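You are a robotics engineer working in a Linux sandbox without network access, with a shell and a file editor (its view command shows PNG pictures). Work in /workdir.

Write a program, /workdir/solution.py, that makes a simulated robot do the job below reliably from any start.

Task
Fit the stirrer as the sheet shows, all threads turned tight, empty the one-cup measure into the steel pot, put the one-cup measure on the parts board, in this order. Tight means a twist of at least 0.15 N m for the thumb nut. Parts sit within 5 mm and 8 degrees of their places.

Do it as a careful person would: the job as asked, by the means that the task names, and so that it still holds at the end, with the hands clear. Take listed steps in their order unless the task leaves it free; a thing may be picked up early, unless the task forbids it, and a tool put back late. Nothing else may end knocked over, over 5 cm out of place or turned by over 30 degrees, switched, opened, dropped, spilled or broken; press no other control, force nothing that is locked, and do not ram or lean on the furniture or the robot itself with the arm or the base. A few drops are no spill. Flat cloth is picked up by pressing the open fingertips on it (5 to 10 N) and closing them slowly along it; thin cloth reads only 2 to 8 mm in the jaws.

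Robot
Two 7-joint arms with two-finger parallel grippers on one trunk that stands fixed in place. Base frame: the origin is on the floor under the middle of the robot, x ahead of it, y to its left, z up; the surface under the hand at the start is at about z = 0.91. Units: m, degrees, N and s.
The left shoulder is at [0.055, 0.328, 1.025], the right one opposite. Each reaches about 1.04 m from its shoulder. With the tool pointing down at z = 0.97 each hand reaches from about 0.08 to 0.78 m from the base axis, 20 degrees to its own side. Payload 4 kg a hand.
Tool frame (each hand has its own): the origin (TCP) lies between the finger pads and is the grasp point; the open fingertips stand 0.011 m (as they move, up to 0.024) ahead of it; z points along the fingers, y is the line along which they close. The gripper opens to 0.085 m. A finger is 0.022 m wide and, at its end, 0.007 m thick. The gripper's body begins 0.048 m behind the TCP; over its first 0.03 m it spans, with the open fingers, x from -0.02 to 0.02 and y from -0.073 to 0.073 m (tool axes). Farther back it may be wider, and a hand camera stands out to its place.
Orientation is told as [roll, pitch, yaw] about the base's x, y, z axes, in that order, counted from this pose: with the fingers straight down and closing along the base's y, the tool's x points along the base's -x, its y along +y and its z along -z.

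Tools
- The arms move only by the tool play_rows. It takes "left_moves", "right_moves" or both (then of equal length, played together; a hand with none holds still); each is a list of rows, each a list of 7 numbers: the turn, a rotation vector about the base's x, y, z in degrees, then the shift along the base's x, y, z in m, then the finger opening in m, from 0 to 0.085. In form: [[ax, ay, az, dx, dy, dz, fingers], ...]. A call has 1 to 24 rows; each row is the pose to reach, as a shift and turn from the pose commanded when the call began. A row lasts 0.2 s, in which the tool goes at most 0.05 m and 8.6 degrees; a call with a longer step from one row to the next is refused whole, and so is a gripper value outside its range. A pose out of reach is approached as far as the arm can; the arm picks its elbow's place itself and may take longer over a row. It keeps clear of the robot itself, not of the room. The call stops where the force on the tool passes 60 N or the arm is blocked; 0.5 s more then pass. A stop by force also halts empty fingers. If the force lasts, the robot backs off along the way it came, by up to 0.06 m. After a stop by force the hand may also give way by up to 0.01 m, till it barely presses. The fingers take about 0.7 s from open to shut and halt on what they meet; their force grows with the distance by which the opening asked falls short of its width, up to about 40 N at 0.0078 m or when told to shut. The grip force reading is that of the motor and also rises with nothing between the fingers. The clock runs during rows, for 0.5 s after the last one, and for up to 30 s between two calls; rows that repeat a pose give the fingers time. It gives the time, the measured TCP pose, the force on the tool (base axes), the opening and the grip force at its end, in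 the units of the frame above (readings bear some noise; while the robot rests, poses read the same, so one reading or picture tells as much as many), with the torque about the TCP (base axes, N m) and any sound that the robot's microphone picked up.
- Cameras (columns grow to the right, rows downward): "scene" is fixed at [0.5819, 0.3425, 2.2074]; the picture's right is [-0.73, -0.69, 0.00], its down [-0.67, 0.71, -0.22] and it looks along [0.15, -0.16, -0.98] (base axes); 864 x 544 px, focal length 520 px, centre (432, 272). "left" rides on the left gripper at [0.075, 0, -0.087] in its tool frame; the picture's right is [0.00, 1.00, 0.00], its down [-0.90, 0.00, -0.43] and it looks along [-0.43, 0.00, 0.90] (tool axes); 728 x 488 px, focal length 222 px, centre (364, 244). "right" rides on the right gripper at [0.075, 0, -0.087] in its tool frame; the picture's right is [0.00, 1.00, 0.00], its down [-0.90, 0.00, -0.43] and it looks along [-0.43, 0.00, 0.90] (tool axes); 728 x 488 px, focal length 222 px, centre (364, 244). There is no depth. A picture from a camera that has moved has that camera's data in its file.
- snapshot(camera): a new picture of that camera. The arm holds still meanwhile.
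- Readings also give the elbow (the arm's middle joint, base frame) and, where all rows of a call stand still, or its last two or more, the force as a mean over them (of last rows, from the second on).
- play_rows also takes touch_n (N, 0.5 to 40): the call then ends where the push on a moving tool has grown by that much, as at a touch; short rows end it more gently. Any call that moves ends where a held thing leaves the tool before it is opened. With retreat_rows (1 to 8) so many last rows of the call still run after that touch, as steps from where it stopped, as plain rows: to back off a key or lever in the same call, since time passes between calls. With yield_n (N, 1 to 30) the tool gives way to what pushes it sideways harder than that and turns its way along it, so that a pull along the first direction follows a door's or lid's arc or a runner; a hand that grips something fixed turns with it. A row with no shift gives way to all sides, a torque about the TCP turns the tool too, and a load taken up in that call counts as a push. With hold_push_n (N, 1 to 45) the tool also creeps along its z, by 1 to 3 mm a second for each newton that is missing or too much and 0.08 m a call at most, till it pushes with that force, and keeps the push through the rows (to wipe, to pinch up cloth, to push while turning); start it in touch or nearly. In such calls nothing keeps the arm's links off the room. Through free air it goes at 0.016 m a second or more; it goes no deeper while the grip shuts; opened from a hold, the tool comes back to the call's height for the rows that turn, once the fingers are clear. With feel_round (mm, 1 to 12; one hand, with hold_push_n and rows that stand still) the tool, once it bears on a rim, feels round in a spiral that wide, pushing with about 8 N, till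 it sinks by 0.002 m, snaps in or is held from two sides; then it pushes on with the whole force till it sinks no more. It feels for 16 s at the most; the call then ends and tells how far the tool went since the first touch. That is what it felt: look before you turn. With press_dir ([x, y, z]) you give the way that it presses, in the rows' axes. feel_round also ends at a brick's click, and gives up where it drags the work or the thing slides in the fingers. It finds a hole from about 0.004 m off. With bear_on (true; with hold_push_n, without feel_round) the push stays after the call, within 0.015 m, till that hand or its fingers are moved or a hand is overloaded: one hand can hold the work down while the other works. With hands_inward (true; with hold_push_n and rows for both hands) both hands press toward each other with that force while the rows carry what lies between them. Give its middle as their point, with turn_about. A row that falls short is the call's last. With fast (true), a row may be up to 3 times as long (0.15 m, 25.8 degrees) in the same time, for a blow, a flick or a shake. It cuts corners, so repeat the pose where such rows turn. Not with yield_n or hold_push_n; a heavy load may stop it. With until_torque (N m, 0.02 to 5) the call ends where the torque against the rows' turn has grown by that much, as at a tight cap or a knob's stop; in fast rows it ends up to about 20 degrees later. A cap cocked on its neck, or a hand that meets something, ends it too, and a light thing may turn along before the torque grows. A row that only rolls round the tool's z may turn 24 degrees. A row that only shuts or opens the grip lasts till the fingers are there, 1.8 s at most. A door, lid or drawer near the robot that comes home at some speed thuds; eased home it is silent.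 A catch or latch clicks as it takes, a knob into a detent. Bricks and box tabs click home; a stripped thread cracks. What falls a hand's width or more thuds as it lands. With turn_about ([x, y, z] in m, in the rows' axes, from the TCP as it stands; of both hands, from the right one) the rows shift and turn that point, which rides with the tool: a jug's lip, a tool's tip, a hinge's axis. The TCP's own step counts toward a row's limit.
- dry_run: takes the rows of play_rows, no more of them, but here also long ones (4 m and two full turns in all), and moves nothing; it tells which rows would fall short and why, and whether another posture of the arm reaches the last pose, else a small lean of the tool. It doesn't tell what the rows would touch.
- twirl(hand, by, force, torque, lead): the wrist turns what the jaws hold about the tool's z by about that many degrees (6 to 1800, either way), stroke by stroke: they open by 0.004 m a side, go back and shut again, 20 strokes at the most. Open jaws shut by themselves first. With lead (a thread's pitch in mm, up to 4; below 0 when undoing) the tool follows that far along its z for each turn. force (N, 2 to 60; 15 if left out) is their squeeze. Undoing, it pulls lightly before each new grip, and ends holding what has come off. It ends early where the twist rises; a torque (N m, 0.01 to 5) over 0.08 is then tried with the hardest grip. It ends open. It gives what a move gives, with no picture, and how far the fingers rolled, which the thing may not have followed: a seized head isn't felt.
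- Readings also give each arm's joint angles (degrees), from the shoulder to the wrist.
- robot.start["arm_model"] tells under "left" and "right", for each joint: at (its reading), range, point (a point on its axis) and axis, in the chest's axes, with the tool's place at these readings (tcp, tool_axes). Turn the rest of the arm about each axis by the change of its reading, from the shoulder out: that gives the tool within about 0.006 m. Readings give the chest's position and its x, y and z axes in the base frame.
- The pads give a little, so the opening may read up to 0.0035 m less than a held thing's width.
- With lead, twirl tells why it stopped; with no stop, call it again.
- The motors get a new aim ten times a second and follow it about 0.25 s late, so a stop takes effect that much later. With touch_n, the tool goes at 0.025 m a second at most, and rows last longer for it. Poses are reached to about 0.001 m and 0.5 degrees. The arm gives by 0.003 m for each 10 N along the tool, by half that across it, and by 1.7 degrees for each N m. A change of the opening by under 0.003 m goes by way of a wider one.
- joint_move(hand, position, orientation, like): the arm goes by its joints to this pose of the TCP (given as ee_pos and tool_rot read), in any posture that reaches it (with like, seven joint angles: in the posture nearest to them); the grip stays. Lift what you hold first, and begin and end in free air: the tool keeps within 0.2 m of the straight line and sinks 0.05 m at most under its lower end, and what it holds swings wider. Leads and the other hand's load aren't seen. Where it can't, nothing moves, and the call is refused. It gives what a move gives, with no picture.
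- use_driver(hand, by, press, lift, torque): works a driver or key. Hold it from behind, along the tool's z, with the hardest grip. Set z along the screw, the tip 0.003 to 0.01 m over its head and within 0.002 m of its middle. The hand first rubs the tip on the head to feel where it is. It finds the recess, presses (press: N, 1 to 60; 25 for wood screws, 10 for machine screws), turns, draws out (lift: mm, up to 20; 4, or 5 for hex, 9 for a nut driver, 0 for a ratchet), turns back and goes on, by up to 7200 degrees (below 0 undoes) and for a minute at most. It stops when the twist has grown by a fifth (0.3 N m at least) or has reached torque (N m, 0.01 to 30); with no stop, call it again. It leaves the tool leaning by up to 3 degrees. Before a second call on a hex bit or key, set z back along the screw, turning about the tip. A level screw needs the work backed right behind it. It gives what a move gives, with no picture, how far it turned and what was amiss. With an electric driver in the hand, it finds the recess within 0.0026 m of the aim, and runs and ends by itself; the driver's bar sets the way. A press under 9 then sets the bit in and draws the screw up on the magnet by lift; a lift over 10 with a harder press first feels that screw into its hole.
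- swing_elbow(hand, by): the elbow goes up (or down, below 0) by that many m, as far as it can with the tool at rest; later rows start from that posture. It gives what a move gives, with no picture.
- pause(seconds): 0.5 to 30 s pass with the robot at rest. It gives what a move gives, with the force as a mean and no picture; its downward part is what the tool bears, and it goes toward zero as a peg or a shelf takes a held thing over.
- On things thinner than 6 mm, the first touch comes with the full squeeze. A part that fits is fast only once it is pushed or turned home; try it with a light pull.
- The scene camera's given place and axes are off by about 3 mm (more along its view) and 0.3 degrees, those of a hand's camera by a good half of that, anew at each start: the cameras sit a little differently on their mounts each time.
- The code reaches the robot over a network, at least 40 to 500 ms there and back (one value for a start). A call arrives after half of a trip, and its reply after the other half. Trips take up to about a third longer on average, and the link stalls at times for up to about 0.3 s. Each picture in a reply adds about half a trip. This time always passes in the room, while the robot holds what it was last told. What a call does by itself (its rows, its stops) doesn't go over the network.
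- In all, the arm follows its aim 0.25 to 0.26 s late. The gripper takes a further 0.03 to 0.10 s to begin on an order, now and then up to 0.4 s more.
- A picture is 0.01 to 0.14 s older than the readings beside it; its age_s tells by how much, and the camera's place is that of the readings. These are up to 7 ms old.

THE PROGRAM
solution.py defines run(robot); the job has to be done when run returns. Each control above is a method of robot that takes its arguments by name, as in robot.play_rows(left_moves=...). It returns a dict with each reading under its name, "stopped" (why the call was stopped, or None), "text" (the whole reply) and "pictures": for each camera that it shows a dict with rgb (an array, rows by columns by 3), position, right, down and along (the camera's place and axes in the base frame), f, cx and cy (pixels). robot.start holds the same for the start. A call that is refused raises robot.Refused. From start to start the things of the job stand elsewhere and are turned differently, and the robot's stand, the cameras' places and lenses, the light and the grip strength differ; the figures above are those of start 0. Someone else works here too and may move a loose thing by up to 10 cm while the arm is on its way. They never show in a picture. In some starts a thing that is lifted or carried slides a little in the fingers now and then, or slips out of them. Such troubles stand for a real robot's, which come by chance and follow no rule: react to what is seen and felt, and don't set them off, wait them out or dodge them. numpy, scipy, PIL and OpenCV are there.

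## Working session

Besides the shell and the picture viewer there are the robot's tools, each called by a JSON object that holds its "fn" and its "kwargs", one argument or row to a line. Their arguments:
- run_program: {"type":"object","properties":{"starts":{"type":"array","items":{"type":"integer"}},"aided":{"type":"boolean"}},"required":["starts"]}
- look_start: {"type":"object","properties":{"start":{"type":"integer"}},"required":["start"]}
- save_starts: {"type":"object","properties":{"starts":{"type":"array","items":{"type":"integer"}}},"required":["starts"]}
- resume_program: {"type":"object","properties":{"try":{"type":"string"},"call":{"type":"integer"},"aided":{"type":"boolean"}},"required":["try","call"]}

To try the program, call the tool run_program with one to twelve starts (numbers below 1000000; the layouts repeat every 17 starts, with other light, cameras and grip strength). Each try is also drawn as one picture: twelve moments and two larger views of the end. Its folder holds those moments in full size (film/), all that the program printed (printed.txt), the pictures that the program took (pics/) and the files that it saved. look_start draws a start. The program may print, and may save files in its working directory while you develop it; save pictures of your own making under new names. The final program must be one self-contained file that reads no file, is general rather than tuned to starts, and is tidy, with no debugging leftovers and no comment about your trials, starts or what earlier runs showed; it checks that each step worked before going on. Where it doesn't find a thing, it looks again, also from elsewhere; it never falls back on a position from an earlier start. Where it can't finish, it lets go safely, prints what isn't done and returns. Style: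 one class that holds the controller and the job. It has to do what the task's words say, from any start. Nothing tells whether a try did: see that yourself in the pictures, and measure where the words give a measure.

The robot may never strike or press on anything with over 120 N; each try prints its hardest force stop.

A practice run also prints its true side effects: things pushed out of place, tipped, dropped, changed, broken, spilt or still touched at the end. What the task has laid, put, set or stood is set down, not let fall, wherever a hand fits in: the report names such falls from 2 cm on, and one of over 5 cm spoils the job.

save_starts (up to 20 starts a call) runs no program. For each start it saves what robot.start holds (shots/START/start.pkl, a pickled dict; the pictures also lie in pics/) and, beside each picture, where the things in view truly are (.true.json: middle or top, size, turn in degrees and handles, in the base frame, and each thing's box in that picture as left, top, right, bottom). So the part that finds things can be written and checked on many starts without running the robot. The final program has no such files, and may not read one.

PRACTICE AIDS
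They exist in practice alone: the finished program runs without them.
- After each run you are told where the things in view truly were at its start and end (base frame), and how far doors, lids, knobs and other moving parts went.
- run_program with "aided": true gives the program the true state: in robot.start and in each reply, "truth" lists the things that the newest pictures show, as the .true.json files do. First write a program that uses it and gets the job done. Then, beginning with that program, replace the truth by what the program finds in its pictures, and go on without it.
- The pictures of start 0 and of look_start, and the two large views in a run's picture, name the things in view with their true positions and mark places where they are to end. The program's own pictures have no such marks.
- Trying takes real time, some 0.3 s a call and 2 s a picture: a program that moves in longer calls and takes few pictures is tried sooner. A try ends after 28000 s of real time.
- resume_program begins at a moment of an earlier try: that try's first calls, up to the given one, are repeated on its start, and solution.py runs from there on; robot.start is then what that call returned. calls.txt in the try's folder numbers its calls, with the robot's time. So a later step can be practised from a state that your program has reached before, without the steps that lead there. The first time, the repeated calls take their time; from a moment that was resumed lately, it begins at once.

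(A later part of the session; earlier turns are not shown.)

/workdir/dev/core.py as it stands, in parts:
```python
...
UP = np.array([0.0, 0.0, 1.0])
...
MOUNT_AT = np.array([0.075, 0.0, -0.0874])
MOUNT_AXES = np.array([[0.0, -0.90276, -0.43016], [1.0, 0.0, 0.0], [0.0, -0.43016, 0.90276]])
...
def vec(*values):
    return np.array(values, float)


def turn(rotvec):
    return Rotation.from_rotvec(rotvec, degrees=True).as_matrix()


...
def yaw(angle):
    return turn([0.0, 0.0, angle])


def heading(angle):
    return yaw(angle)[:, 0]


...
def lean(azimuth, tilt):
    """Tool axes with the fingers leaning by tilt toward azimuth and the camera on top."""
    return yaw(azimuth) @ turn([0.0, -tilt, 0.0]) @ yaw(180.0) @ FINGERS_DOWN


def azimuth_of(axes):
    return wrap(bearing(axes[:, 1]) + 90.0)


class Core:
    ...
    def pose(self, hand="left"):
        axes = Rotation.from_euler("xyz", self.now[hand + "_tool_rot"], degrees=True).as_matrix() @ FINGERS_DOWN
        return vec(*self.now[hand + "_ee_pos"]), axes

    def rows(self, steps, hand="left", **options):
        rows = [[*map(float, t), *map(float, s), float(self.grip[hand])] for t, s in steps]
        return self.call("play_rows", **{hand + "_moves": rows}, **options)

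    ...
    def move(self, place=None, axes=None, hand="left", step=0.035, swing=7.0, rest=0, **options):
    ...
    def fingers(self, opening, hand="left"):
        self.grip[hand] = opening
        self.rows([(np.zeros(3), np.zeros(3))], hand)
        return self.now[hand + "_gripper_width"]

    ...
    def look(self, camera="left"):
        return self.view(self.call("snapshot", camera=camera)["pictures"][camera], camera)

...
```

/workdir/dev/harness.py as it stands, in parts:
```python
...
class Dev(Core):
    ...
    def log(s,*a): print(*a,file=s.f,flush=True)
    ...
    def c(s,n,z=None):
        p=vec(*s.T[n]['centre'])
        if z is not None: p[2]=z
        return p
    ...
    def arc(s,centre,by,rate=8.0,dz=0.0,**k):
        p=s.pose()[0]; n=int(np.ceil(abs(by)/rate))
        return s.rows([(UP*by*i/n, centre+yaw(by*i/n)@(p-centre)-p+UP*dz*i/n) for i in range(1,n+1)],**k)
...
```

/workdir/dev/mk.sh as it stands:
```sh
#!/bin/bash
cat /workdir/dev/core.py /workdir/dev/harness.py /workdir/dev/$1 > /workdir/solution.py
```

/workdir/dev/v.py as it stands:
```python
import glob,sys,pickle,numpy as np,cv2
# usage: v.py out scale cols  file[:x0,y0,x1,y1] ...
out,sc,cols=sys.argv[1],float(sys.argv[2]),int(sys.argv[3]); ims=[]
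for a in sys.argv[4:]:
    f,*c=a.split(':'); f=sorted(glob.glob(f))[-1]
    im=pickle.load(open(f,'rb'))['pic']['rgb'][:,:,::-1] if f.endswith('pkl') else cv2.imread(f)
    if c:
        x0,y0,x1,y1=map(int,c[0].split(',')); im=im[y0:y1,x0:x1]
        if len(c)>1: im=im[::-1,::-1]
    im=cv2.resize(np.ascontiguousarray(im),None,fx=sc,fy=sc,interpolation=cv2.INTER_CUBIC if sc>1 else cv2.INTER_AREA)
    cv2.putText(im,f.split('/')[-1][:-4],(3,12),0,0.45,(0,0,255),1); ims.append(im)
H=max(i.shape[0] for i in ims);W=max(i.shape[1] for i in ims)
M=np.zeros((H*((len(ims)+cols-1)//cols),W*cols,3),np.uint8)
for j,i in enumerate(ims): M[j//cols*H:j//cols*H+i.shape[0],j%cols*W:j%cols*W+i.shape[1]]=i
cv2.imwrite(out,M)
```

```bash
cd /workdir; cat runs/023_start0/log.txt | grep -v pic | cut -c1-200; python3 dev/v.py /tmp/a.png 0.75 4 runs/023_start0/p*_{g1,l1,p75,p100,p130,p160,e}.pkl:130,80,600,400 runs/023_start0/p*_r{45,75,100,130,160}.pkl:130,0,600,320; ls shots/0 shots/0/pics
```

```text
  #2 play l t 636.6 [0.4041, 0.2895, 1.0254] [-0.1, 45.3, 151.3] F [0.6, 0.8, 0.2] T [-0.01, 0.0, 0.01] w 0.045 0.0 q [52, -26, 51, 141, -8, 16, 39]
  #3 play l t 638.8 [0.4061, 0.2872, 1.0229] [-0.7, 55.1, 118.6] F [-0.5, 0.3, -0.3] T [-0.04, 0.0, 0.08] w 0.045 0.1 q [81, -54, 80, 130, 6, 34, 63]
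TRUE one-cup measure [0.417, 0.266, 0.936] 119.0 0 [0.91, 0.962]
  #5 play l t 641.1 [0.4048, 0.2886, 0.9619] [0.2, 55.2, 118.9] F [0.3, -0.5, 0.5] T [-0.01, 0.01, 0.02] w 0.045 0.1 q [86, -59, 90, 135, 12, 26, 66]
  #6 play l t 642.8 [0.405, 0.2887, 0.962] [0.1, 55.1, 118.9] F [0.8, 0.4, -0.4] T [0.01, -0.02, 0.03] w 0.018 39.5 q [86, -58, 90, 135, 12, 26, 66]
TRUE one-cup measure [0.418, 0.266, 0.936] 119.0 0 [0.91, 0.962]
  #8 play l t 645.7 [0.4055, 0.2879, 0.9813] [0.1, 54.8, 118.9] F [0.1, 0.1, -2.4] T [0.15, 0.04, 0.02] w 0.018 39.4 q [84, -57, 87, 133, 10, 29, 65]
TRUE one-cup measure [0.418, 0.265, 0.955] 119.0 0 [0.929, 0.981]
  #10 paus l t 648.4 [0.4054, 0.2878, 0.9813] [0.1, 54.8, 118.9] F [-0.3, -0.3, -2.3] T [0.12, 0.05, -0.01] w 0.018 39.9 q [84, -57, 87, 133, 10, 29, 65]
  #11 play l t 651.5 [0.4053, 0.2883, 1.1515] [0.1, 54.8, 118.9] F [-0.3, 0.3, -2.2] T [0.11, 0.07, -0.02] w 0.018 40.5 q [75, -46, 63, 114, -2, 53, 56]
TRUE one-cup measure [0.418, 0.266, 1.125] 119.0 0 [1.099, 1.151]
  #13 play l t 658.6 [0.6581, 0.2101, 1.1444] [0.3, 55.2, -144.9] F [0.2, 0.4, -2.0] T [-0.09, 0.1, 0.02] w 0.018 39.9 q [15, 27, -30, 82, 71, 74, -98]
  #14 play l t 659.8 [0.6574, 0.2095, 1.126] [0.3, 55.0, -144.5] F [-1.4, -0.4, -2.2] T [-0.08, 0.14, 0.0] w 0.018 39.8 q [16, 28, -29, 84, 72, 73, -100]
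TRUE one-cup measure [0.678, 0.225, 1.099] -145.0 0 [1.072, 1.125]
  #16 play r t 665.2 [0.5594, -0.1182, 1.2008] [-0.1, 60.1, -135.3] F [0.9, -0.6, 0.0] T [-0.03, 0.0, -0.01] w 0.0853 0.0 q [30, 0, 26, 106, -64, 40, 80]
  #17 play l t 669.8 [0.6649, 0.2352, 1.1185] [-54.8, 39.4, 148.9] F [0.4, -0.4, -2.1] T [-0.04, 0.1, -0.03] w 0.018 39.4 q [15, 28, -27, 93, 83, 71, -67]
TRUE one-cup measure [0.687, 0.256, 1.098] -169.0 39 [1.053, 1.143]
  #20 play l t 674.8 [0.6697, 0.2341, 1.1167] [-68.4, 13.7, 130.8] F [0.5, 0.0, -2.7] T [-0.09, 0.09, 0.02] w 0.018 39.9 q [17, 30, -27, 95, 90, 75, -43]
TRUE one-cup measure [0.693, 0.259, 1.102] -179.0 67 [1.044, 1.161]
  #23 play l t 679.2 [0.6712, 0.2206, 1.1316] [-73.7, -9.5, 121.9] F [-0.1, -0.9, -2.8] T [-0.07, 0.11, -0.03] w 0.018 39.4 q [21, 31, -25, 95, 94, 78, -21]
TRUE one-cup measure [0.696, 0.246, 1.123] 178.0 89 [1.059, 1.187]
  #26 play l t 684.0 [0.6774, 0.1985, 1.1408] [-76.0, -39.0, 116.2] F [0.5, -0.5, -0.4] T [-0.04, 0.02, 0.04] w 0.018 40.3 q [25, 34, -23, 93, 98, 82, 7]
TRUE one-cup measure [0.704, 0.224, 1.138] -176.0 114 [1.056, 1.221]
  #29 play l t 688.8 [0.6717, 0.1752, 1.1397] [-76.2, -69.6, 111.7] F [-0.2, 0.5, -1.0] T [-0.03, 0.03, -0.02] w 0.018 39.7 q [30, 38, -19, 94, 101, 87, 32]
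TRUE one-cup measure [0.7, 0.198, 1.143] -159.0 136 [1.061, 1.224]
  #32 play r t 694.7 [0.4204, -0.6436, 1.178] [0.2, 44.9, 165.5] F [-0.4, -1.3, 0.5] T [-0.04, 0.02, 0.0] w 0.0853 0.0 q [-3, -5, 53, 102, -32, 50, 57]
  #33 play l t 700.5 [0.6581, 0.2103, 1.1239] [-0.3, 54.8, -145.4] F [0.6, -0.1, -0.6] T [-0.02, 0.04, 0.01] w 0.018 40.2 q [15, 28, -30, 84, 72, 73, -100]
TRUE one-cup measure [0.679, 0.224, 1.097] -145.0 0 [1.07, 1.123]
shots/0:
pics
start.pkl

shots/0/pics:
000_left.json
000_left.png
000_left.true.json
000_right.json
000_right.png
000_right.true.json
000_scene.json
000_scene.png
000_scene.true.json
```

View /tmp/a.png

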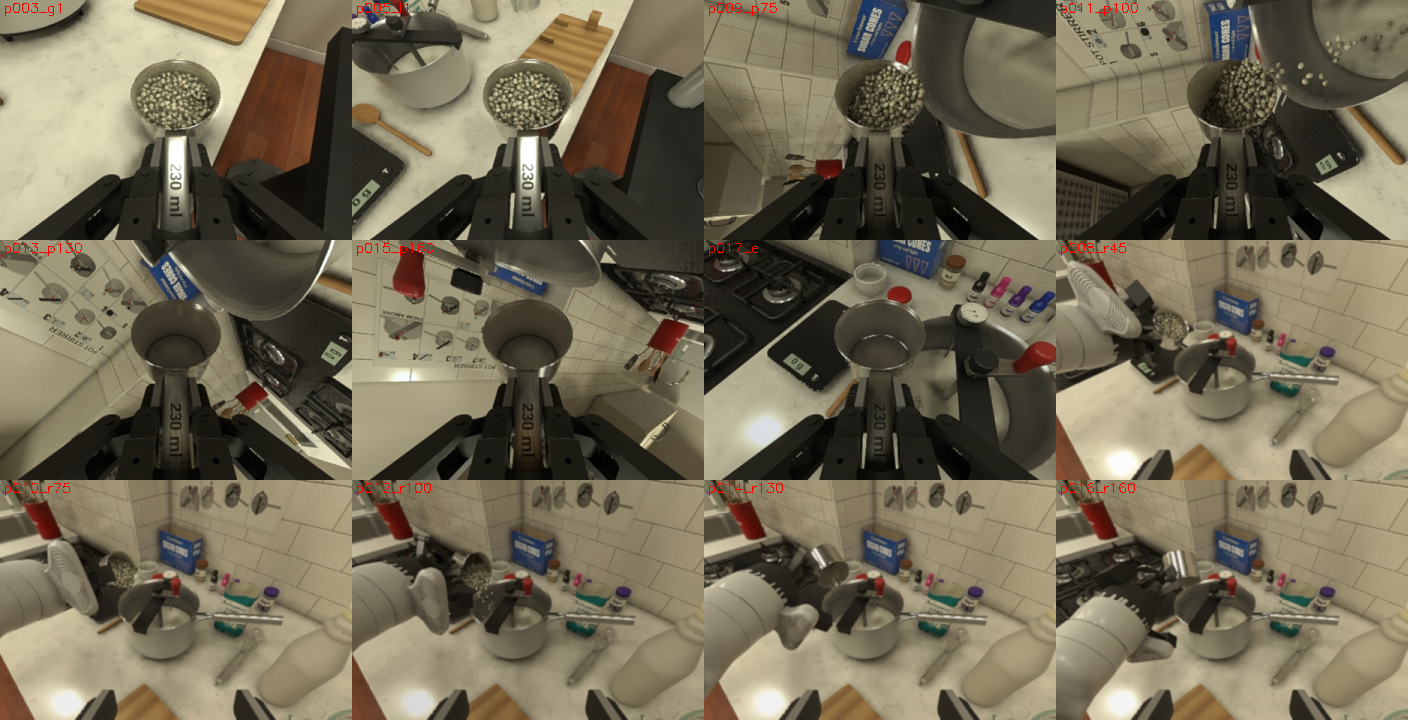

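```bash
cd /workdir; tail -12 runs/017_start0/log.txt | cut -c1-250; tail -3 runs/017_start0/calls.txt; head -14 runs/018_start0/log.txt | cut -c1-250
cat > dev/e20.py <<'E'
def run(robot):
    s=Dev(robot); stud=vec(.771,.150,0); s.mount['left']=(MOUNT_AT+[.0004,-.0002,-.0025],turn([-.02,0,.06])@MOUNT_AXES)
    def st(n):
        v=s.look(name=n); s.log('>>',n,'az',round(azimuth_of(v['tool']),1),[(k[:6],s.T[k]['yaw'],s.T[k]['tilt'],s.T[k]['foot_top_z'][0]) for k in('thumb nut','crank arm','stirring paddle')])
    st('a')
    s.rows([(np.zeros(3),-UP*.008*k) for k in(1,2,2)])
    s.arc(stud,-24,1.0,until_torque=.25); st('tight')
    for i in range(4):
        s.arc(stud,4,1.0); st('back')
    s.fingers(.04); p,R0=s.pose(); s.move(p+.05*UP); st('t2')
    y=s.T['crank arm']['yaw']; R=lean(y+80,42); g=stud+.045*heading(y)-.005*heading(y+80)
    s.grip['left']=.045; s.move(g+1.15*UP,R); s.move(g+1.108*UP,R,rest=1); st('k0'); s.fingers(0.0); st('k1')
    for i in range(3):
        s.arc(stud,6,2); st('k2')
    s.fingers(.045); s.move(s.pose()[0]+.05*UP); st('k3')
    R=lean(10,40); g=stud-.006*heading(10)
    s.move(g+1.15*UP,R); s.move(g+1.098*UP,R,rest=1); s.fingers(0.0); st('n0')
    s.rows([(np.zeros(3),-UP*.008*k) for k in(1,2,2)]); st('n1')
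    for i in range(8):
        o=s.arc(stud,-4,1.0,until_torque=.3); st('n2')
        if o['stopped'] or abs(o['left_wrist_torque'][2])>.35: break
E
dev/mk.sh e20.py
```

```text
TRUE crank arm [0.779, 0.127, 1.084] -69.0 3 [1.06, 1.107]
TRUE stirring paddle [0.771, 0.15, 1.007] -60.0 0 [0.933, 1.081]
  #27 play l t 423.1 [0.7645, 0.1494, 1.0983] [0.1, 39.9, -164.9] F [0.6, -0.1, -1.2] T [0.07, -0.03, 0.01] w 0.0363 0.0 q [28, 36, 8, 59, 23, 54, -47]
  #28 play l t 429.8 [0.7655, 0.1493, 1.1003] [-0.2, 40.1, -165.2] F [-1.4, 0.5, 0.3] T [-0.01, 0.05, 0.0] w 0.0361 0.0 q [28, 36, 8, 58, 23, 55, -46]
  #29 play l t 436.4 [0.7652, 0.1491, 1.0984] [0.1, 40.3, -164.7] F [0.1, 0.4, 0.3] T [-0.05, 0.04, -0.05] w 0.0356 0.0 q [28, 36, 8, 59, 24, 54, -47]
  #30 play l t 443.4 [0.7654, 0.1475, 1.0966] [0.0, 39.8, -165.3] F [0.3, -0.4, 0.0] T [0.01, -0.05, 0.0] w 0.0362 0.1 q [28, 36, 7, 59, 23, 54, -46]
  #31 play l t 446.1 [0.7644, 0.1482, 1.0967] [0.1, 40.4, -165.8] F [0.1, -0.7, -0.1] T [-0.05, -0.01, -0.02] w 0.0256 39.3 q [28, 36, 8, 60, 24, 53, -46] stopped in row 4 the torque grew by the amount asked; the commanded pose is now the measured on
  #32 pic p006_n
tcp [0.7648 0.1486 1.0969]
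TRUE thumb nut [0.771, 0.15, 1.079] -42.0 0 [1.071, 1.087]
TRUE crank arm [0.779, 0.128, 1.085] -69.0 0 [1.063, 1.107]
TRUE stirring paddle [0.771, 0.15, 1.007] -58.0 0 [0.933, 1.082]
187 443.4 s play_rows
188 446.1 s play_rows
189 446.6 s snapshot
  #1 play l t 445.9 [0.7652, 0.1474, 1.097] [0.6, 41.8, -166.1] F [-3.3, 2.0, 15.4] T [0.17, 0.05, 0.09] w 0.0257 40.0 q [28, 35, 8, 63, 24, 50, -47]
  #2 play l t 452.0 [0.7655, 0.1485, 1.0965] [0.7, 42.1, -177.6] F [-0.1, 0.1, -0.6] T [0.03, 0.03, 0.02] w 0.0257 39.6 q [21, 32, 1, 68, 21, 42, -34] stopped in row 14 the torque grew by the amount asked; the commanded pose is now the measured one
  #3 pic p001_t1
tcp [0.7653 0.1481 1.0964]
TRUE thumb nut [0.773, 0.149, 1.079] -49.0 0 [1.071, 1.087]
TRUE crank arm [0.781, 0.127, 1.085] -69.0 0 [1.063, 1.107]
TRUE stirring paddle [0.773, 0.149, 1.007] -58.0 0 [0.933, 1.081]
  #4 play l t 454.1 [0.7664, 0.1491, 1.0963] [0.7, 42.1, -177.5] F [0.3, 0.6, 0.2] T [-0.02, 0.01, 0.01] w 0.0409 0.0 q [21, 32, 1, 68, 21, 42, -33]
  #5 play l t 455.4 [0.7659, 0.1496, 1.1464] [0.7, 42.1, -177.5] F [0.8, 0.1, -0.1] T [0.01, -0.05, 0.0] w 0.0409 0.1 q [20, 31, 0, 60, 19, 50, -30]
  #6 pic p002_t2
tcp [0.7658 0.1491 1.1464]
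TRUE thumb nut [0.773, 0.149, 1.079] -49.0 0 [1.071, 1.087]
TRUE crank arm [0.781, 0.127, 1.085] -69.0 0 [1.063, 1.107]
TRUE stirring paddle [0.773, 0.149, 1.007] -58.0 0 [0.933, 1.081]
```

{"fn": "resume_program", "kwargs": {
  "try": "017_start0",
  "call": 189,
  "aided": true
}}

```text
start 0: the program ran to its end; ended at 494 s after 37 calls; force stops 0; side effects: stir crank is still touched; stir nut is still touched; picture: runs/024_start0/film.png
truly, at the start (base frame, m): stirring paddle middle [0.516, -0.01, 0.992], turned -48.0 degrees; stirrer bridge middle [0.576, -0.21, 0.934], turned -93.0 degrees; crank arm middle [0.458, -0.146, 0.94], turned -85.0 degrees; milk thermometer middle [0.474, -0.3, 0.98], turned -93.0 degrees; thumb nut middle [0.471, -0.228, 0.926], turned -93.0 degrees; one-cup measure middle [0.479, 0.244, 0.936], turned 26.0 degrees; steel pot middle [0.811, 0.066, 1.0], turned -64.0 degrees; parts board top [0.51, -0.135, 0.918], turned -93.0 degrees; parts board middle [0.51, -0.135, 0.939], turned -93.0 degrees; kitchen scale tare button middle [0.674, 0.38, 0.929], slid to -0.0 (shut 0.0, open 0.002); cooker oven dial middle [0.39, 0.63, 0.833], turned to 0.0 degrees (shut 0.0, open 260.0); glass measuring jug middle [0.757, -0.323, 0.968], turned -78.0 degrees; top left drawer unit drawer middle [0.622, 0.222, 0.779], slid to 0.0 (shut 0.0, open 0.475); kitchen scale middle [0.76, 0.435, 0.919], turned -90.0 degrees
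truly, at the end (base frame, m): stirring paddle middle [0.771, 0.151, 1.007], turned -30.0 degrees; stirrer bridge middle [0.771, 0.151, 1.046], turned 25.0 degrees; crank arm middle [0.789, 0.136, 1.085], turned -40.0 degrees; milk thermometer middle [0.474, -0.3, 0.98], turned -93.0 degrees; thumb nut middle [0.771, 0.151, 1.079], turned -18.0 degrees; one-cup measure middle [0.479, 0.244, 0.936], turned 26.0 degrees; steel pot middle [0.812, 0.065, 1.0], turned -64.0 degrees; parts board top [0.51, -0.135, 0.918], turned -93.0 degrees; black pot trivet middle [0.77, 0.15, 0.919], turned -90.0 degrees; short wooden spoon middle [0.76, 0.312, 0.918], turned 0.0 degrees; open sugar bag middle [0.955, 0.02, 0.979], turned -82.0 degrees; short whisk middle [0.87, -0.072, 0.937], turned 2.0 degrees; kitchen scale tare button middle [0.674, 0.38, 0.929], slid to -0.0 (shut 0.0, open 0.002); dial middle [0.945, 0.35, 0.958], turned to 0.0 degrees (shut 0.0, open 355.0); kitchen timer middle [0.945, 0.35, 0.927], turned -90.0 degrees; kitchen scale middle [0.76, 0.435, 0.919], turned -90.0 degrees
truly, parts that move: kitchen scale tare button slides from 0 (shut) to 2 (open) mm: -0 at the start, -0 to -0 on the way, -0 at the end; cooker oven dial turns from 0 (shut) to 260 (open) degrees: 0 at the start, 0 to 0 on the way, 0 at the end; top left drawer unit drawer slides from 0 (shut) to 475 (open) mm: 0 at the start, 0 to 0 on the way, 0 at the end; dial turns from 0 (shut) to 355 (open) degrees: 0 at the start, 0 to 0 on the way, 0 at the end
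```

```bash
cd /workdir; grep -v pic runs/024_start0/log.txt | sed 's/ q \[[^]]*\]//' | cut -c1-190
```

```text
>> a az 13.4 [('thumb ', -40.0, 0, 1.071), ('crank ', -68.0, 0, 1.063), ('stirri', -58.0, 0, 0.933)]
  #2 play l t 446.6 [0.7653, 0.1473, 1.097] [0.6, 41.8, -166.1] F [-3.3, 2.0, 15.3] T [0.14, 0.05, 0.08] w 0.0257 40.0
  #3 play l t 451.2 [0.7656, 0.1477, 1.0969] [0.8, 42.0, -172.6] F [-0.4, 0.4, -0.1] T [0.04, -0.01, -0.02] w 0.0257 40.1 stopped in row 9 the torque grew by the amount asked; the commanded 
>> tight az 7.0 [('thumb ', -46.0, 0, 1.071), ('crank ', -69.0, 0, 1.063), ('stirri', -58.0, 0, 0.933)]
  #5 play l t 453.7 [0.7658, 0.1476, 1.0968] [0.8, 42.0, -168.7] F [-0.2, 0.8, 0.5] T [0.01, -0.02, -0.03] w 0.0257 39.5
>> back az 10.9 [('thumb ', -42.0, 0, 1.071), ('crank ', -65.0, 0, 1.063), ('stirri', -54.0, 0, 0.933)]
  #7 play l t 456.2 [0.7669, 0.1474, 1.0967] [0.8, 42.1, -164.7] F [0.8, 0.7, 0.7] T [-0.01, -0.01, 0.01] w 0.0257 40.1
>> back az 14.9 [('thumb ', -38.0, 0, 1.071), ('crank ', -61.0, 0, 1.063), ('stirri', -50.0, 0, 0.933)]
  #9 play l t 458.7 [0.7669, 0.1466, 1.0966] [0.7, 42.1, -160.6] F [-0.7, 0.2, 0.7] T [-0.02, 0.0, 0.06] w 0.0257 39.6
>> back az 19.0 [('thumb ', -34.0, 0, 1.071), ('crank ', -57.0, 0, 1.063), ('stirri', -46.0, 0, 0.933)]
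  #11 play l t 461.1 [0.7666, 0.1464, 1.0966] [0.7, 42.0, -156.6] F [-0.1, -0.8, 0.3] T [0.03, -0.03, -0.01] w 0.0257 39.6
>> back az 23.0 [('thumb ', -30.0, 0, 1.071), ('crank ', -53.0, 0, 1.063), ('stirri', -42.0, 0, 0.933)]
  #13 play l t 463.2 [0.7667, 0.147, 1.0968] [0.7, 42.1, -156.6] F [-0.9, 0.2, -0.3] T [0.01, -0.02, 0.05] w 0.0404 0.0
  #14 play l t 464.8 [0.7682, 0.1459, 1.1469] [0.7, 42.0, -156.7] F [-0.4, 0.3, 0.6] T [-0.01, 0.0, -0.01] w 0.0404 0.1
>> t2 az 22.9 [('thumb ', -30.0, 0, 1.071), ('crank ', -53.0, 0, 1.063), ('stirri', -42.0, 0, 0.933)]
  #16 play l t 467.0 [0.792, 0.1116, 1.1504] [0.1, 41.9, -152.6] F [0.0, -0.1, -1.1] T [0.03, -0.04, 0.02] w 0.0455 0.1
  #17 play l t 468.6 [0.7929, 0.1121, 1.1081] [0.1, 41.9, -153.1] F [-0.1, -0.5, 0.7] T [0.01, -0.01, -0.02] w 0.0455 0.1
>> k0 az 26.9 [('thumb ', -30.0, 0, 1.071), ('crank ', -53.0, 0, 1.063), ('stirri', -42.0, 0, 0.933)]
  #19 play l t 470.9 [0.7931, 0.1121, 1.108] [0.1, 41.9, -153.1] F [0.7, -0.8, -0.2] T [0.02, -0.03, -0.01] w 0.0233 39.6
>> k1 az 26.9 [('thumb ', -30.0, 0, 1.071), ('crank ', -52.0, 0, 1.063), ('stirri', -42.0, 0, 0.933)]
  #21 play l t 473.2 [0.7973, 0.1137, 1.1079] [0.1, 42.1, -147.2] F [-0.9, -0.1, 1.2] T [0.0, -0.02, -0.02] w 0.0233 39.3
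>> k2 az 32.9 [('thumb ', -24.0, 0, 1.071), ('crank ', -46.0, 0, 1.063), ('stirri', -36.0, 0, 0.933)]
  #23 play l t 475.6 [0.7992, 0.1181, 1.1079] [0.1, 42.2, -142.7] F [0.8, -0.7, 2.9] T [0.04, 0.04, -0.04] w 0.0233 39.9
>> k2 az 37.3 [('thumb ', -19.0, 0, 1.071), ('crank ', -42.0, 0, 1.063), ('stirri', -32.0, 0, 0.933)]
  #25 play l t 477.6 [0.7984, 0.12, 1.108] [0.6, 42.5, -141.2] F [1.1, 0.1, 4.9] T [0.08, 0.1, -0.09] w 0.0233 40.1 left hand out of reach, approached as far as the arm can: row 2 (row 2: jo
>> k2 az 38.5 [('thumb ', -18.0, 0, 1.071), ('crank ', -41.0, 0, 1.063), ('stirri', -31.0, 0, 0.933)]
  #27 play l t 480.6 [0.7984, 0.12, 1.1077] [0.5, 42.5, -141.2] F [0.8, 0.0, 0.7] T [0.0, -0.03, -0.04] w 0.0448 0.1
  #28 play l t 482.4 [0.7965, 0.1206, 1.1171] [0.9, 42.8, -141.2] F [0.0, -0.6, 0.0] T [-0.02, 0.0, 0.02] w 0.0448 0.1 left hand out of reach, approached as far as the arm can: row 1 (row 1:
>> k3 az 38.3 [('thumb ', -18.0, 0, 1.071), ('crank ', -41.0, 0, 1.063), ('stirri', -31.0, 0, 0.933)]
  #30 play l t 485.5 [0.7641, 0.1487, 1.1523] [0.2, 40.0, -170.1] F [0.5, -0.1, 0.9] T [-0.01, -0.05, 0.03] w 0.0448 0.1
  #31 play l t 487.1 [0.7654, 0.1498, 1.0959] [0.1, 39.8, -169.6] F [0.3, 0.6, 0.9] T [0.0, 0.0, 0.0] w 0.0448 0.0
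  #32 play l t 488.7 [0.7653, 0.15, 1.0963] [0.3, 39.9, -169.5] F [0.1, -0.5, 1.4] T [-0.14, -0.02, -0.02] w 0.0255 39.8
>> n0 az 10.4 [('thumb ', -18.0, 0, 1.071), ('crank ', -41.0, 0, 1.063), ('stirri', -31.0, 0, 0.933)]
  #34 play l t 490.9 [0.765, 0.1504, 1.0959] [0.6, 40.8, -169.3] F [-0.6, 0.5, 15.4] T [0.02, 0.03, -0.03] w 0.0255 40.1
>> n1 az 10.4 [('thumb ', -18.0, 0, 1.071), ('crank ', -41.0, 0, 1.063), ('stirri', -31.0, 0, 0.933)]
  #36 play l t 493.1 [0.7647, 0.15, 1.0959] [0.7, 41.1, -169.6] F [-1.1, -0.1, 1.4] T [-0.03, -0.02, -0.09] w 0.0255 40.0 stopped in row 3 the torque grew by the amount asked; the commanded 
>> n2 az 10.1 [('thumb ', -18.0, 0, 1.071), ('crank ', -40.0, 0, 1.063), ('stirri', -30.0, 0, 0.933)]
```

```bash
cd /workdir; grep -E '#(23|25|28|30) ' runs/024_start0/log.txt | cut -c100-420
cat > dev/e20.py <<'E'
def run(robot):
    s=Dev(robot); stud=vec(.771,.150,0); s.mount['left']=(MOUNT_AT+[.0004,-.0002,-.0025],turn([-.02,0,.06])@MOUNT_AXES)
    def st(n):
        v=s.look(name=n); s.log('>>',n,'az',round(azimuth_of(v['tool']),1),[(k[:6],s.T[k]['yaw'],s.T[k]['tilt'],s.T[k]['foot_top_z'][0]) for k in('thumb nut','crank arm','stirring paddle')])
    def press(): s.rows([(np.zeros(3),-UP*.008*k) for k in(1,2,2)])
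    press()
    s.arc(stud,-24,1.0,until_torque=.25); st('tight')
    press()
    for i in range(5):
        s.arc(stud,3,1.0); st('back')
    s.rows([(np.zeros(3),np.zeros(3))],hold_push_n=1,press_dir=[0,0,-1])
    s.fingers(.04); p,R0=s.pose(); s.move(p+.05*UP); st('t2')
    y=s.T['crank arm']['yaw']; R=lean(y+70,44); g=stud+.045*heading(y)-.005*heading(y+70)
    s.grip['left']=.045; s.move(g+1.15*UP,R); s.move(g+1.108*UP,R,rest=1); st('k0'); s.fingers(0.0); st('k1')
    for i in range(3):
        s.arc(stud,6,2); st('k2')
    s.fingers(.045); s.move(s.pose()[0]+.05*UP); st('k3')
    R=lean(10,40); g=stud-.006*heading(10)
    s.move(g+1.15*UP,R); s.move(g+1.098*UP,R,rest=1); s.fingers(0.0); st('n0')
    press(); st('n1')
    for i in range(8):
        o=s.arc(stud,-4,1.0,until_torque=.3); st('n2')
        if o['stopped'] or abs(o['left_wrist_torque'][2])>.4: break
E
dev/mk.sh e20.py
```

```text
 -0.04] w 0.0233 39.9 q [31, 64, 17, 2, 22, 94, -58]
9] w 0.0233 40.1 q [31, 64, 17, 1, 22, 94, -58] left hand out of reach, approached as far as the arm can: row 2 (row 2: joint 4 at its end (1 is at the shoulder); short by 0.004 m and 3.0 degrees)
 0.02] w 0.0448 0.1 q [31, 63, 20, 2, 20, 94, -58] left hand out of reach, approached as far as the arm can: row 1 (row 1: joint 4 at its end (1 is at the shoulder); short by 0.012 m and 0.0 degrees)
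5, 0.03] w 0.0448 0.1 q [27, 34, 9, 53, 17, 59, -35]
```

{"fn": "resume_program", "kwargs": {
  "try": "017_start0",
  "call": 189,
  "aided": true
}}

```text
start 0: the program ran to its end; ended at 518 s after 54 calls; force stops 0; side effects: stir nut is still touched; picture: runs/025_start0/film.png
truly, at the start (base frame, m): stirring paddle middle [0.516, -0.01, 0.992], turned -48.0 degrees; stirrer bridge middle [0.576, -0.21, 0.934], turned -93.0 degrees; crank arm middle [0.458, -0.146, 0.94], turned -85.0 degrees; milk thermometer middle [0.474, -0.3, 0.98], turned -93.0 degrees; thumb nut middle [0.471, -0.228, 0.926], turned -93.0 degrees; one-cup measure middle [0.479, 0.244, 0.936], turned 26.0 degrees; steel pot middle [0.811, 0.066, 1.0], turned -64.0 degrees; parts board top [0.51, -0.135, 0.918], turned -93.0 degrees; parts board middle [0.51, -0.135, 0.939], turned -93.0 degrees; kitchen scale tare button middle [0.674, 0.38, 0.929], slid to -0.0 (shut 0.0, open 0.002); cooker oven dial middle [0.39, 0.63, 0.833], turned to 0.0 degrees (shut 0.0, open 260.0); glass measuring jug middle [0.757, -0.323, 0.968], turned -78.0 degrees; top left drawer unit drawer middle [0.622, 0.222, 0.779], slid to 0.0 (shut 0.0, open 0.475); kitchen scale middle [0.76, 0.435, 0.919], turned -90.0 degrees
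truly, at the end (base frame, m): stirring paddle middle [0.774, 0.148, 1.007], turned -46.0 degrees; stirrer bridge middle [0.774, 0.149, 1.046], turned 26.0 degrees; crank arm middle [0.787, 0.128, 1.085], turned -57.0 degrees; milk thermometer middle [0.474, -0.3, 0.98], turned -93.0 degrees; thumb nut middle [0.774, 0.148, 1.079], turned -39.0 degrees; one-cup measure middle [0.479, 0.244, 0.936], turned 26.0 degrees; steel pot middle [0.812, 0.065, 1.0], turned -64.0 degrees; parts board top [0.51, -0.135, 0.918], turned -93.0 degrees; black pot trivet middle [0.77, 0.15, 0.919], turned -90.0 degrees; short wooden spoon middle [0.76, 0.312, 0.918], turned 0.0 degrees; open sugar bag middle [0.955, 0.02, 0.979], turned -82.0 degrees; short whisk middle [0.87, -0.072, 0.937], turned 2.0 degrees; kitchen scale tare button middle [0.674, 0.38, 0.929], slid to -0.0 (shut 0.0, open 0.002); dial middle [0.945, 0.35, 0.958], turned to 0.0 degrees (shut 0.0, open 355.0); kitchen timer middle [0.945, 0.35, 0.927], turned -90.0 degrees; kitchen scale middle [0.76, 0.435, 0.919], turned -90.0 degrees
truly, parts that move: kitchen scale tare button slides from 0 (shut) to 2 (open) mm: -0 at the start, -0 to -0 on the way, -0 at the end; cooker oven dial turns from 0 (shut) to 260 (open) degrees: 0 at the start, 0 to 0 on the way, 0 at the end; top left drawer unit drawer slides from 0 (shut) to 475 (open) mm: 0 at the start, 0 to 0 on the way, 0 at the end; dial turns from 0 (shut) to 355 (open) degrees: 0 at the start, 0 to 0 on the way, 0 at the end
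```

```bash
cd /workdir; grep -v pic runs/025_start0/log.txt | sed 's/ q \[[^]]*\]//' | cut -c1-170
```

```text
  #1 play l t 445.9 [0.7653, 0.1474, 1.097] [0.6, 41.8, -166.1] F [-3.5, 1.9, 15.4] T [0.15, 0.05, 0.07] w 0.0257 40.0
  #2 play l t 450.2 [0.7657, 0.148, 1.0969] [0.7, 42.0, -172.1] F [-0.3, 0.6, 0.0] T [0.02, -0.02, -0.02] w 0.0257 40.1 stopped in row 7 the torque grew by the amount ask
>> tight az 7.5 [('thumb ', -45.0, 0, 1.071), ('crank ', -69.0, 0, 1.063), ('stirri', -58.0, 0, 0.933)]
  #4 play l t 452.5 [0.7654, 0.148, 1.0965] [1.0, 43.1, -171.8] F [-2.1, 1.6, 15.1] T [0.19, 0.0, 0.07] w 0.0257 39.5
  #5 play l t 454.1 [0.7659, 0.1473, 1.0963] [1.0, 43.3, -169.4] F [-2.2, 0.6, 14.0] T [0.18, -0.09, -0.23] w 0.0257 39.9
>> back az 10.1 [('thumb ', -45.0, 0, 1.071), ('crank ', -69.0, 0, 1.063), ('stirri', -58.0, 0, 0.933)]
  #7 play l t 456.5 [0.7663, 0.1469, 1.096] [1.0, 43.2, -166.3] F [-2.1, -0.1, 14.5] T [0.21, -0.01, -0.13] w 0.0257 39.9
>> back az 13.1 [('thumb ', -44.0, 0, 1.071), ('crank ', -68.0, 0, 1.063), ('stirri', -58.0, 0, 0.933)]
  #9 play l t 458.7 [0.7664, 0.1464, 1.0957] [1.1, 43.3, -163.4] F [-1.1, -0.5, 13.7] T [0.17, -0.07, -0.2] w 0.0257 40.0
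>> back az 16.1 [('thumb ', -44.0, 0, 1.071), ('crank ', -68.0, 0, 1.063), ('stirri', -58.0, 0, 0.933)]
  #11 play l t 461.0 [0.7667, 0.1459, 1.0955] [1.4, 42.8, -160.3] F [-2.2, 1.4, 13.8] T [0.07, -0.07, -0.16] w 0.0257 39.3
>> back az 19.0 [('thumb ', -44.0, 0, 1.071), ('crank ', -68.0, 0, 1.063), ('stirri', -58.0, 0, 0.933)]
  #13 play l t 463.3 [0.7671, 0.1454, 1.0951] [1.5, 43.0, -157.4] F [2.0, -0.2, 13.7] T [0.11, -0.1, -0.3] w 0.0257 39.8
>> back az 21.8 [('thumb ', -43.0, 0, 1.071), ('crank ', -68.0, 0, 1.063), ('stirri', -57.0, 0, 0.933)]
  #15 play l t 465.2 [0.7672, 0.1454, 1.0951] [1.4, 42.7, -157.1] F [-0.4, 0.4, 10.1] T [0.0, -0.16, -0.25] w 0.0257 39.7
  #16 play l t 467.0 [0.7671, 0.1453, 1.095] [1.4, 42.7, -157.1] F [-0.5, -0.3, 0.8] T [-0.02, 0.01, -0.01] w 0.0399 0.1
  #17 play l t 468.5 [0.7663, 0.1457, 1.1367] [0.7, 42.0, -157.1] F [1.3, -0.8, 0.6] T [-0.03, 0.07, 0.01] w 0.0399 0.0
>> t2 az 22.5 [('thumb ', -43.0, 0, 1.071), ('crank ', -67.0, 0, 1.063), ('stirri', -57.0, 0, 0.933)]
  #19 play l t 471.1 [0.785, 0.1085, 1.1506] [-0.3, 43.9, -177.1] F [-0.5, -0.6, -0.6] T [0.01, -0.01, 0.0] w 0.0454 0.0
  #20 play l t 472.7 [0.7823, 0.1067, 1.1066] [0.3, 44.3, -176.7] F [-0.2, 0.5, 0.0] T [-0.02, -0.03, -0.04] w 0.0454 0.1
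>> k0 az 3.2 [('thumb ', -43.0, 0, 1.071), ('crank ', -67.0, 0, 1.063), ('stirri', -57.0, 0, 0.933)]
  #22 play l t 475.0 [0.7824, 0.1067, 1.1066] [0.3, 44.3, -176.7] F [0.6, -0.3, 0.6] T [0.01, -0.01, -0.04] w 0.0221 39.5
>> k1 az 3.2 [('thumb ', -42.0, 0, 1.071), ('crank ', -67.0, 0, 1.063), ('stirri', -56.0, 0, 0.933)]
  #24 play l t 477.3 [0.7877, 0.1092, 1.1069] [0.3, 44.2, -170.9] F [-2.5, -1.8, 3.2] T [0.02, 0.04, 0.05] w 0.0221 39.8
>> k2 az 9.0 [('thumb ', -36.0, 0, 1.071), ('crank ', -61.0, 0, 1.063), ('stirri', -51.0, 0, 0.933)]
  #26 play l t 479.6 [0.7909, 0.1125, 1.1069] [0.4, 44.1, -164.7] F [-1.5, -1.5, 1.1] T [0.05, -0.01, 0.07] w 0.0221 39.3
>> k2 az 15.1 [('thumb ', -30.0, 0, 1.071), ('crank ', -55.0, 0, 1.063), ('stirri', -45.0, 0, 0.933)]
  #28 play l t 481.9 [0.7947, 0.1149, 1.1068] [0.4, 44.1, -158.8] F [-2.1, -0.4, 2.0] T [0.05, 0.03, 0.08] w 0.0221 40.3
>> k2 az 21.1 [('thumb ', -24.0, 0, 1.071), ('crank ', -49.0, 0, 1.063), ('stirri', -39.0, 0, 0.933)]
  #30 play l t 484.2 [0.7949, 0.115, 1.1057] [0.3, 44.1, -158.8] F [0.1, -0.2, 0.6] T [0.0, 0.01, 0.02] w 0.0455 0.0
  #31 play l t 485.7 [0.7958, 0.1161, 1.153] [0.3, 44.1, -158.8] F [-0.9, 0.5, -0.1] T [0.0, -0.04, -0.02] w 0.0455 0.0
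>> k3 az 21.1 [('thumb ', -24.0, 0, 1.071), ('crank ', -49.0, 0, 1.063), ('stirri', -39.0, 0, 0.933)]
  #33 play l t 488.0 [0.7644, 0.1474, 1.153] [0.1, 39.9, -170.1] F [-0.2, 0.6, 0.2] T [0.01, 0.01, 0.01] w 0.0455 0.0
  #34 play l t 489.6 [0.7641, 0.1487, 1.0983] [0.1, 39.9, -170.0] F [0.4, 0.2, 0.3] T [-0.03, 0.01, -0.01] w 0.0455 0.1
  #35 play l t 491.2 [0.7641, 0.149, 1.0987] [0.2, 39.9, -170.0] F [0.7, -0.5, 0.1] T [-0.04, 0.04, 0.01] w 0.0256 39.8
>> n0 az 10.0 [('thumb ', -24.0, 0, 1.071), ('crank ', -49.0, 0, 1.063), ('stirri', -39.0, 0, 0.933)]
  #37 play l t 493.5 [0.764, 0.1491, 1.0983] [0.4, 40.9, -170.0] F [-2.0, 0.2, 13.9] T [0.17, 0.0, 0.0] w 0.0256 40.2
>> n1 az 9.9 [('thumb ', -24.0, 0, 1.071), ('crank ', -49.0, 0, 1.063), ('stirri', -39.0, 0, 0.933)]
  #39 play l t 496.7 [0.7642, 0.1497, 1.0979] [0.2, 41.2, -173.2] F [-3.2, 1.6, 14.2] T [0.13, -0.1, 0.17] w 0.0256 40.3
>> n2 az 6.7 [('thumb ', -25.0, 0, 1.071), ('crank ', -49.0, 0, 1.063), ('stirri', -39.0, 0, 0.933)]
  #41 play l t 499.6 [0.7647, 0.1504, 1.0974] [0.2, 41.6, -177.6] F [-2.2, 1.0, 14.3] T [0.0, -0.11, 0.16] w 0.0256 39.7
>> n2 az 2.3 [('thumb ', -25.0, 0, 1.071), ('crank ', -49.0, 0, 1.063), ('stirri', -39.0, 0, 0.933)]
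  #43 play l t 502.1 [0.7653, 0.151, 1.0969] [0.3, 41.3, 178.6] F [-1.2, 1.4, 13.5] T [0.03, -0.09, 0.2] w 0.0256 39.9
>> n2 az -1.6 [('thumb ', -26.0, 0, 1.071), ('crank ', -50.0, 0, 1.063), ('stirri', -39.0, 0, 0.933)]
  #45 play l t 505.0 [0.7657, 0.1514, 1.0966] [0.2, 41.6, 174.9] F [-2.0, 2.1, 13.0] T [-0.03, -0.11, 0.21] w 0.0256 39.8
>> n2 az -5.2 [('thumb ', -26.0, 0, 1.071), ('crank ', -50.0, 0, 1.063), ('stirri', -39.0, 0, 0.933)]
  #47 play l t 507.9 [0.766, 0.1514, 1.0964] [0.2, 41.6, 170.6] F [0.7, 0.5, 13.9] T [-0.17, -0.09, 0.24] w 0.0253 39.7
>> n2 az -9.5 [('thumb ', -28.0, 0, 1.071), ('crank ', -50.0, 0, 1.063), ('stirri', -40.0, 0, 0.933)]
  #49 play l t 511.2 [0.7667, 0.1513, 1.0964] [0.2, 41.6, 166.9] F [1.0, 0.3, 12.1] T [0.04, -0.12, 0.3] w 0.0253 39.7
>> n2 az -13.3 [('thumb ', -31.0, 0, 1.071), ('crank ', -52.0, 0, 1.063), ('stirri', -41.0, 0, 0.933)]
  #51 play l t 514.1 [0.7664, 0.1512, 1.0964] [-0.1, 41.5, 162.5] F [-0.1, 0.6, 12.3] T [-0.29, -0.06, 0.3] w 0.0253 40.0
>> n2 az -17.5 [('thumb ', -35.0, 0, 1.071), ('crank ', -54.0, 0, 1.063), ('stirri', -43.0, 0, 0.933)]
  #53 play l t 517.4 [0.7663, 0.1512, 1.0964] [-0.2, 41.3, 158.6] F [-0.4, -0.4, 12.1] T [-0.22, -0.12, 0.25] w 0.0253 40.0
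>> n2 az -21.3 [('thumb ', -39.0, 0, 1.071), ('crank ', -57.0, 0, 1.063), ('stirri', -46.0, 0, 0.933)]
```

```bash
cd /workdir; tail -2 runs/025_start0/calls.txt
cat > dev/e21.py <<'E'
def run(robot):
    s=Dev(robot); stud=vec(.772,.150,0); s.mount['left']=(MOUNT_AT+[.0004,-.0002,-.0025],turn([-.02,0,.06])@MOUNT_AXES)
    def st(n):
        v=s.look(name=n); s.log('>>',n,'az',round(azimuth_of(v['tool']),1),[(k[:6],s.T[k]['yaw'],s.T[k]['tilt'],s.T[k]['foot_top_z'][0]) for k in('thumb nut','crank arm','stirring paddle')])
    s.rows([(np.zeros(3),np.zeros(3))]*3,hold_push_n=1,press_dir=[0,0,-1]); s.fingers(.04)
    stud=s.c('thumb nut',0)
    R=lean(0,42); s.move(stud-.006*heading(0)+1.105*UP,R); s.move(stud-.006*heading(0)+1.0965*UP,R,rest=1); s.fingers(0.0); st('g')
    s.rows([(np.zeros(3),-UP*.0135*k) for k in(1,2,2)])
    def arc(by):
        p=s.pose()[0]
        return s.rows([(UP*by*k,stud+yaw(by*k)@(p-stud)-p) for k in(.25,.5,.75,1,1,1,1)])
    for i in range(10):
        o=arc(-4); st('t')
        if abs(o['left_wrist_torque'][2])>.4: break
    for i in range(12):
        o=arc(3); st('b')
E
dev/mk.sh e21.py
```

```text
242 517.4 s play_rows
243 517.8 s snapshot
```

{"fn": "resume_program", "kwargs": {
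  "try": "025_start0",
  "call": 243,
  "aided": true
}}

```text
start 0: the program ran to its end; ended at 595 s after 51 calls; force stops 0; side effects: stir crank is still touched; stir nut is still touched; picture: runs/026_start0/film.png
truly, at the start (base frame, m): stirring paddle middle [0.516, -0.01, 0.992], turned -48.0 degrees; stirrer bridge middle [0.576, -0.21, 0.934], turned -93.0 degrees; crank arm middle [0.458, -0.146, 0.94], turned -85.0 degrees; milk thermometer middle [0.474, -0.3, 0.98], turned -93.0 degrees; thumb nut middle [0.471, -0.228, 0.926], turned -93.0 degrees; one-cup measure middle [0.479, 0.244, 0.936], turned 26.0 degrees; steel pot middle [0.811, 0.066, 1.0], turned -64.0 degrees; parts board top [0.51, -0.135, 0.918], turned -93.0 degrees; parts board middle [0.51, -0.135, 0.939], turned -93.0 degrees; kitchen scale tare button middle [0.674, 0.38, 0.929], slid to -0.0 (shut 0.0, open 0.002); cooker oven dial middle [0.39, 0.63, 0.833], turned to 0.0 degrees (shut 0.0, open 260.0); glass measuring jug middle [0.757, -0.323, 0.968], turned -78.0 degrees; top left drawer unit drawer middle [0.622, 0.222, 0.779], slid to 0.0 (shut 0.0, open 0.475); kitchen scale middle [0.76, 0.435, 0.919], turned -90.0 degrees
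truly, at the end (base frame, m): stirring paddle middle [0.774, 0.147, 1.007], turned -45.0 degrees; stirrer bridge middle [0.774, 0.148, 1.046], turned 25.0 degrees; crank arm middle [0.794, 0.133, 1.085], turned -35.0 degrees; milk thermometer middle [0.474, -0.3, 0.98], turned -93.0 degrees; thumb nut middle [0.774, 0.147, 1.079], turned -22.0 degrees; one-cup measure middle [0.479, 0.244, 0.936], turned 26.0 degrees; steel pot middle [0.812, 0.065, 1.0], turned -64.0 degrees; parts board top [0.51, -0.135, 0.918], turned -93.0 degrees; black pot trivet middle [0.77, 0.15, 0.919], turned -90.0 degrees; short wooden spoon middle [0.76, 0.312, 0.918], turned 0.0 degrees; open sugar bag middle [0.955, 0.02, 0.979], turned -82.0 degrees; short whisk middle [0.87, -0.072, 0.937], turned 2.0 degrees; dial middle [0.945, 0.35, 0.958], turned to 0.0 degrees (shut 0.0, open 355.0); kitchen scale tare button middle [0.674, 0.38, 0.929], slid to -0.0 (shut 0.0, open 0.002); kitchen timer middle [0.945, 0.35, 0.927], turned -90.0 degrees; kitchen scale middle [0.76, 0.435, 0.919], turned -90.0 degrees
truly, parts that move: kitchen scale tare button slides from 0 (shut) to 2 (open) mm: -0 at the start, -0 to -0 on the way, -0 at the end; cooker oven dial turns from 0 (shut) to 260 (open) degrees: 0 at the start, 0 to 0 on the way, 0 at the end; top left drawer unit drawer slides from 0 (shut) to 475 (open) mm: 0 at the start, 0 to 0 on the way, 0 at the end; dial turns from 0 (shut) to 355 (open) degrees: 0 at the start, 0 to 0 on the way, 0 at the end
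```

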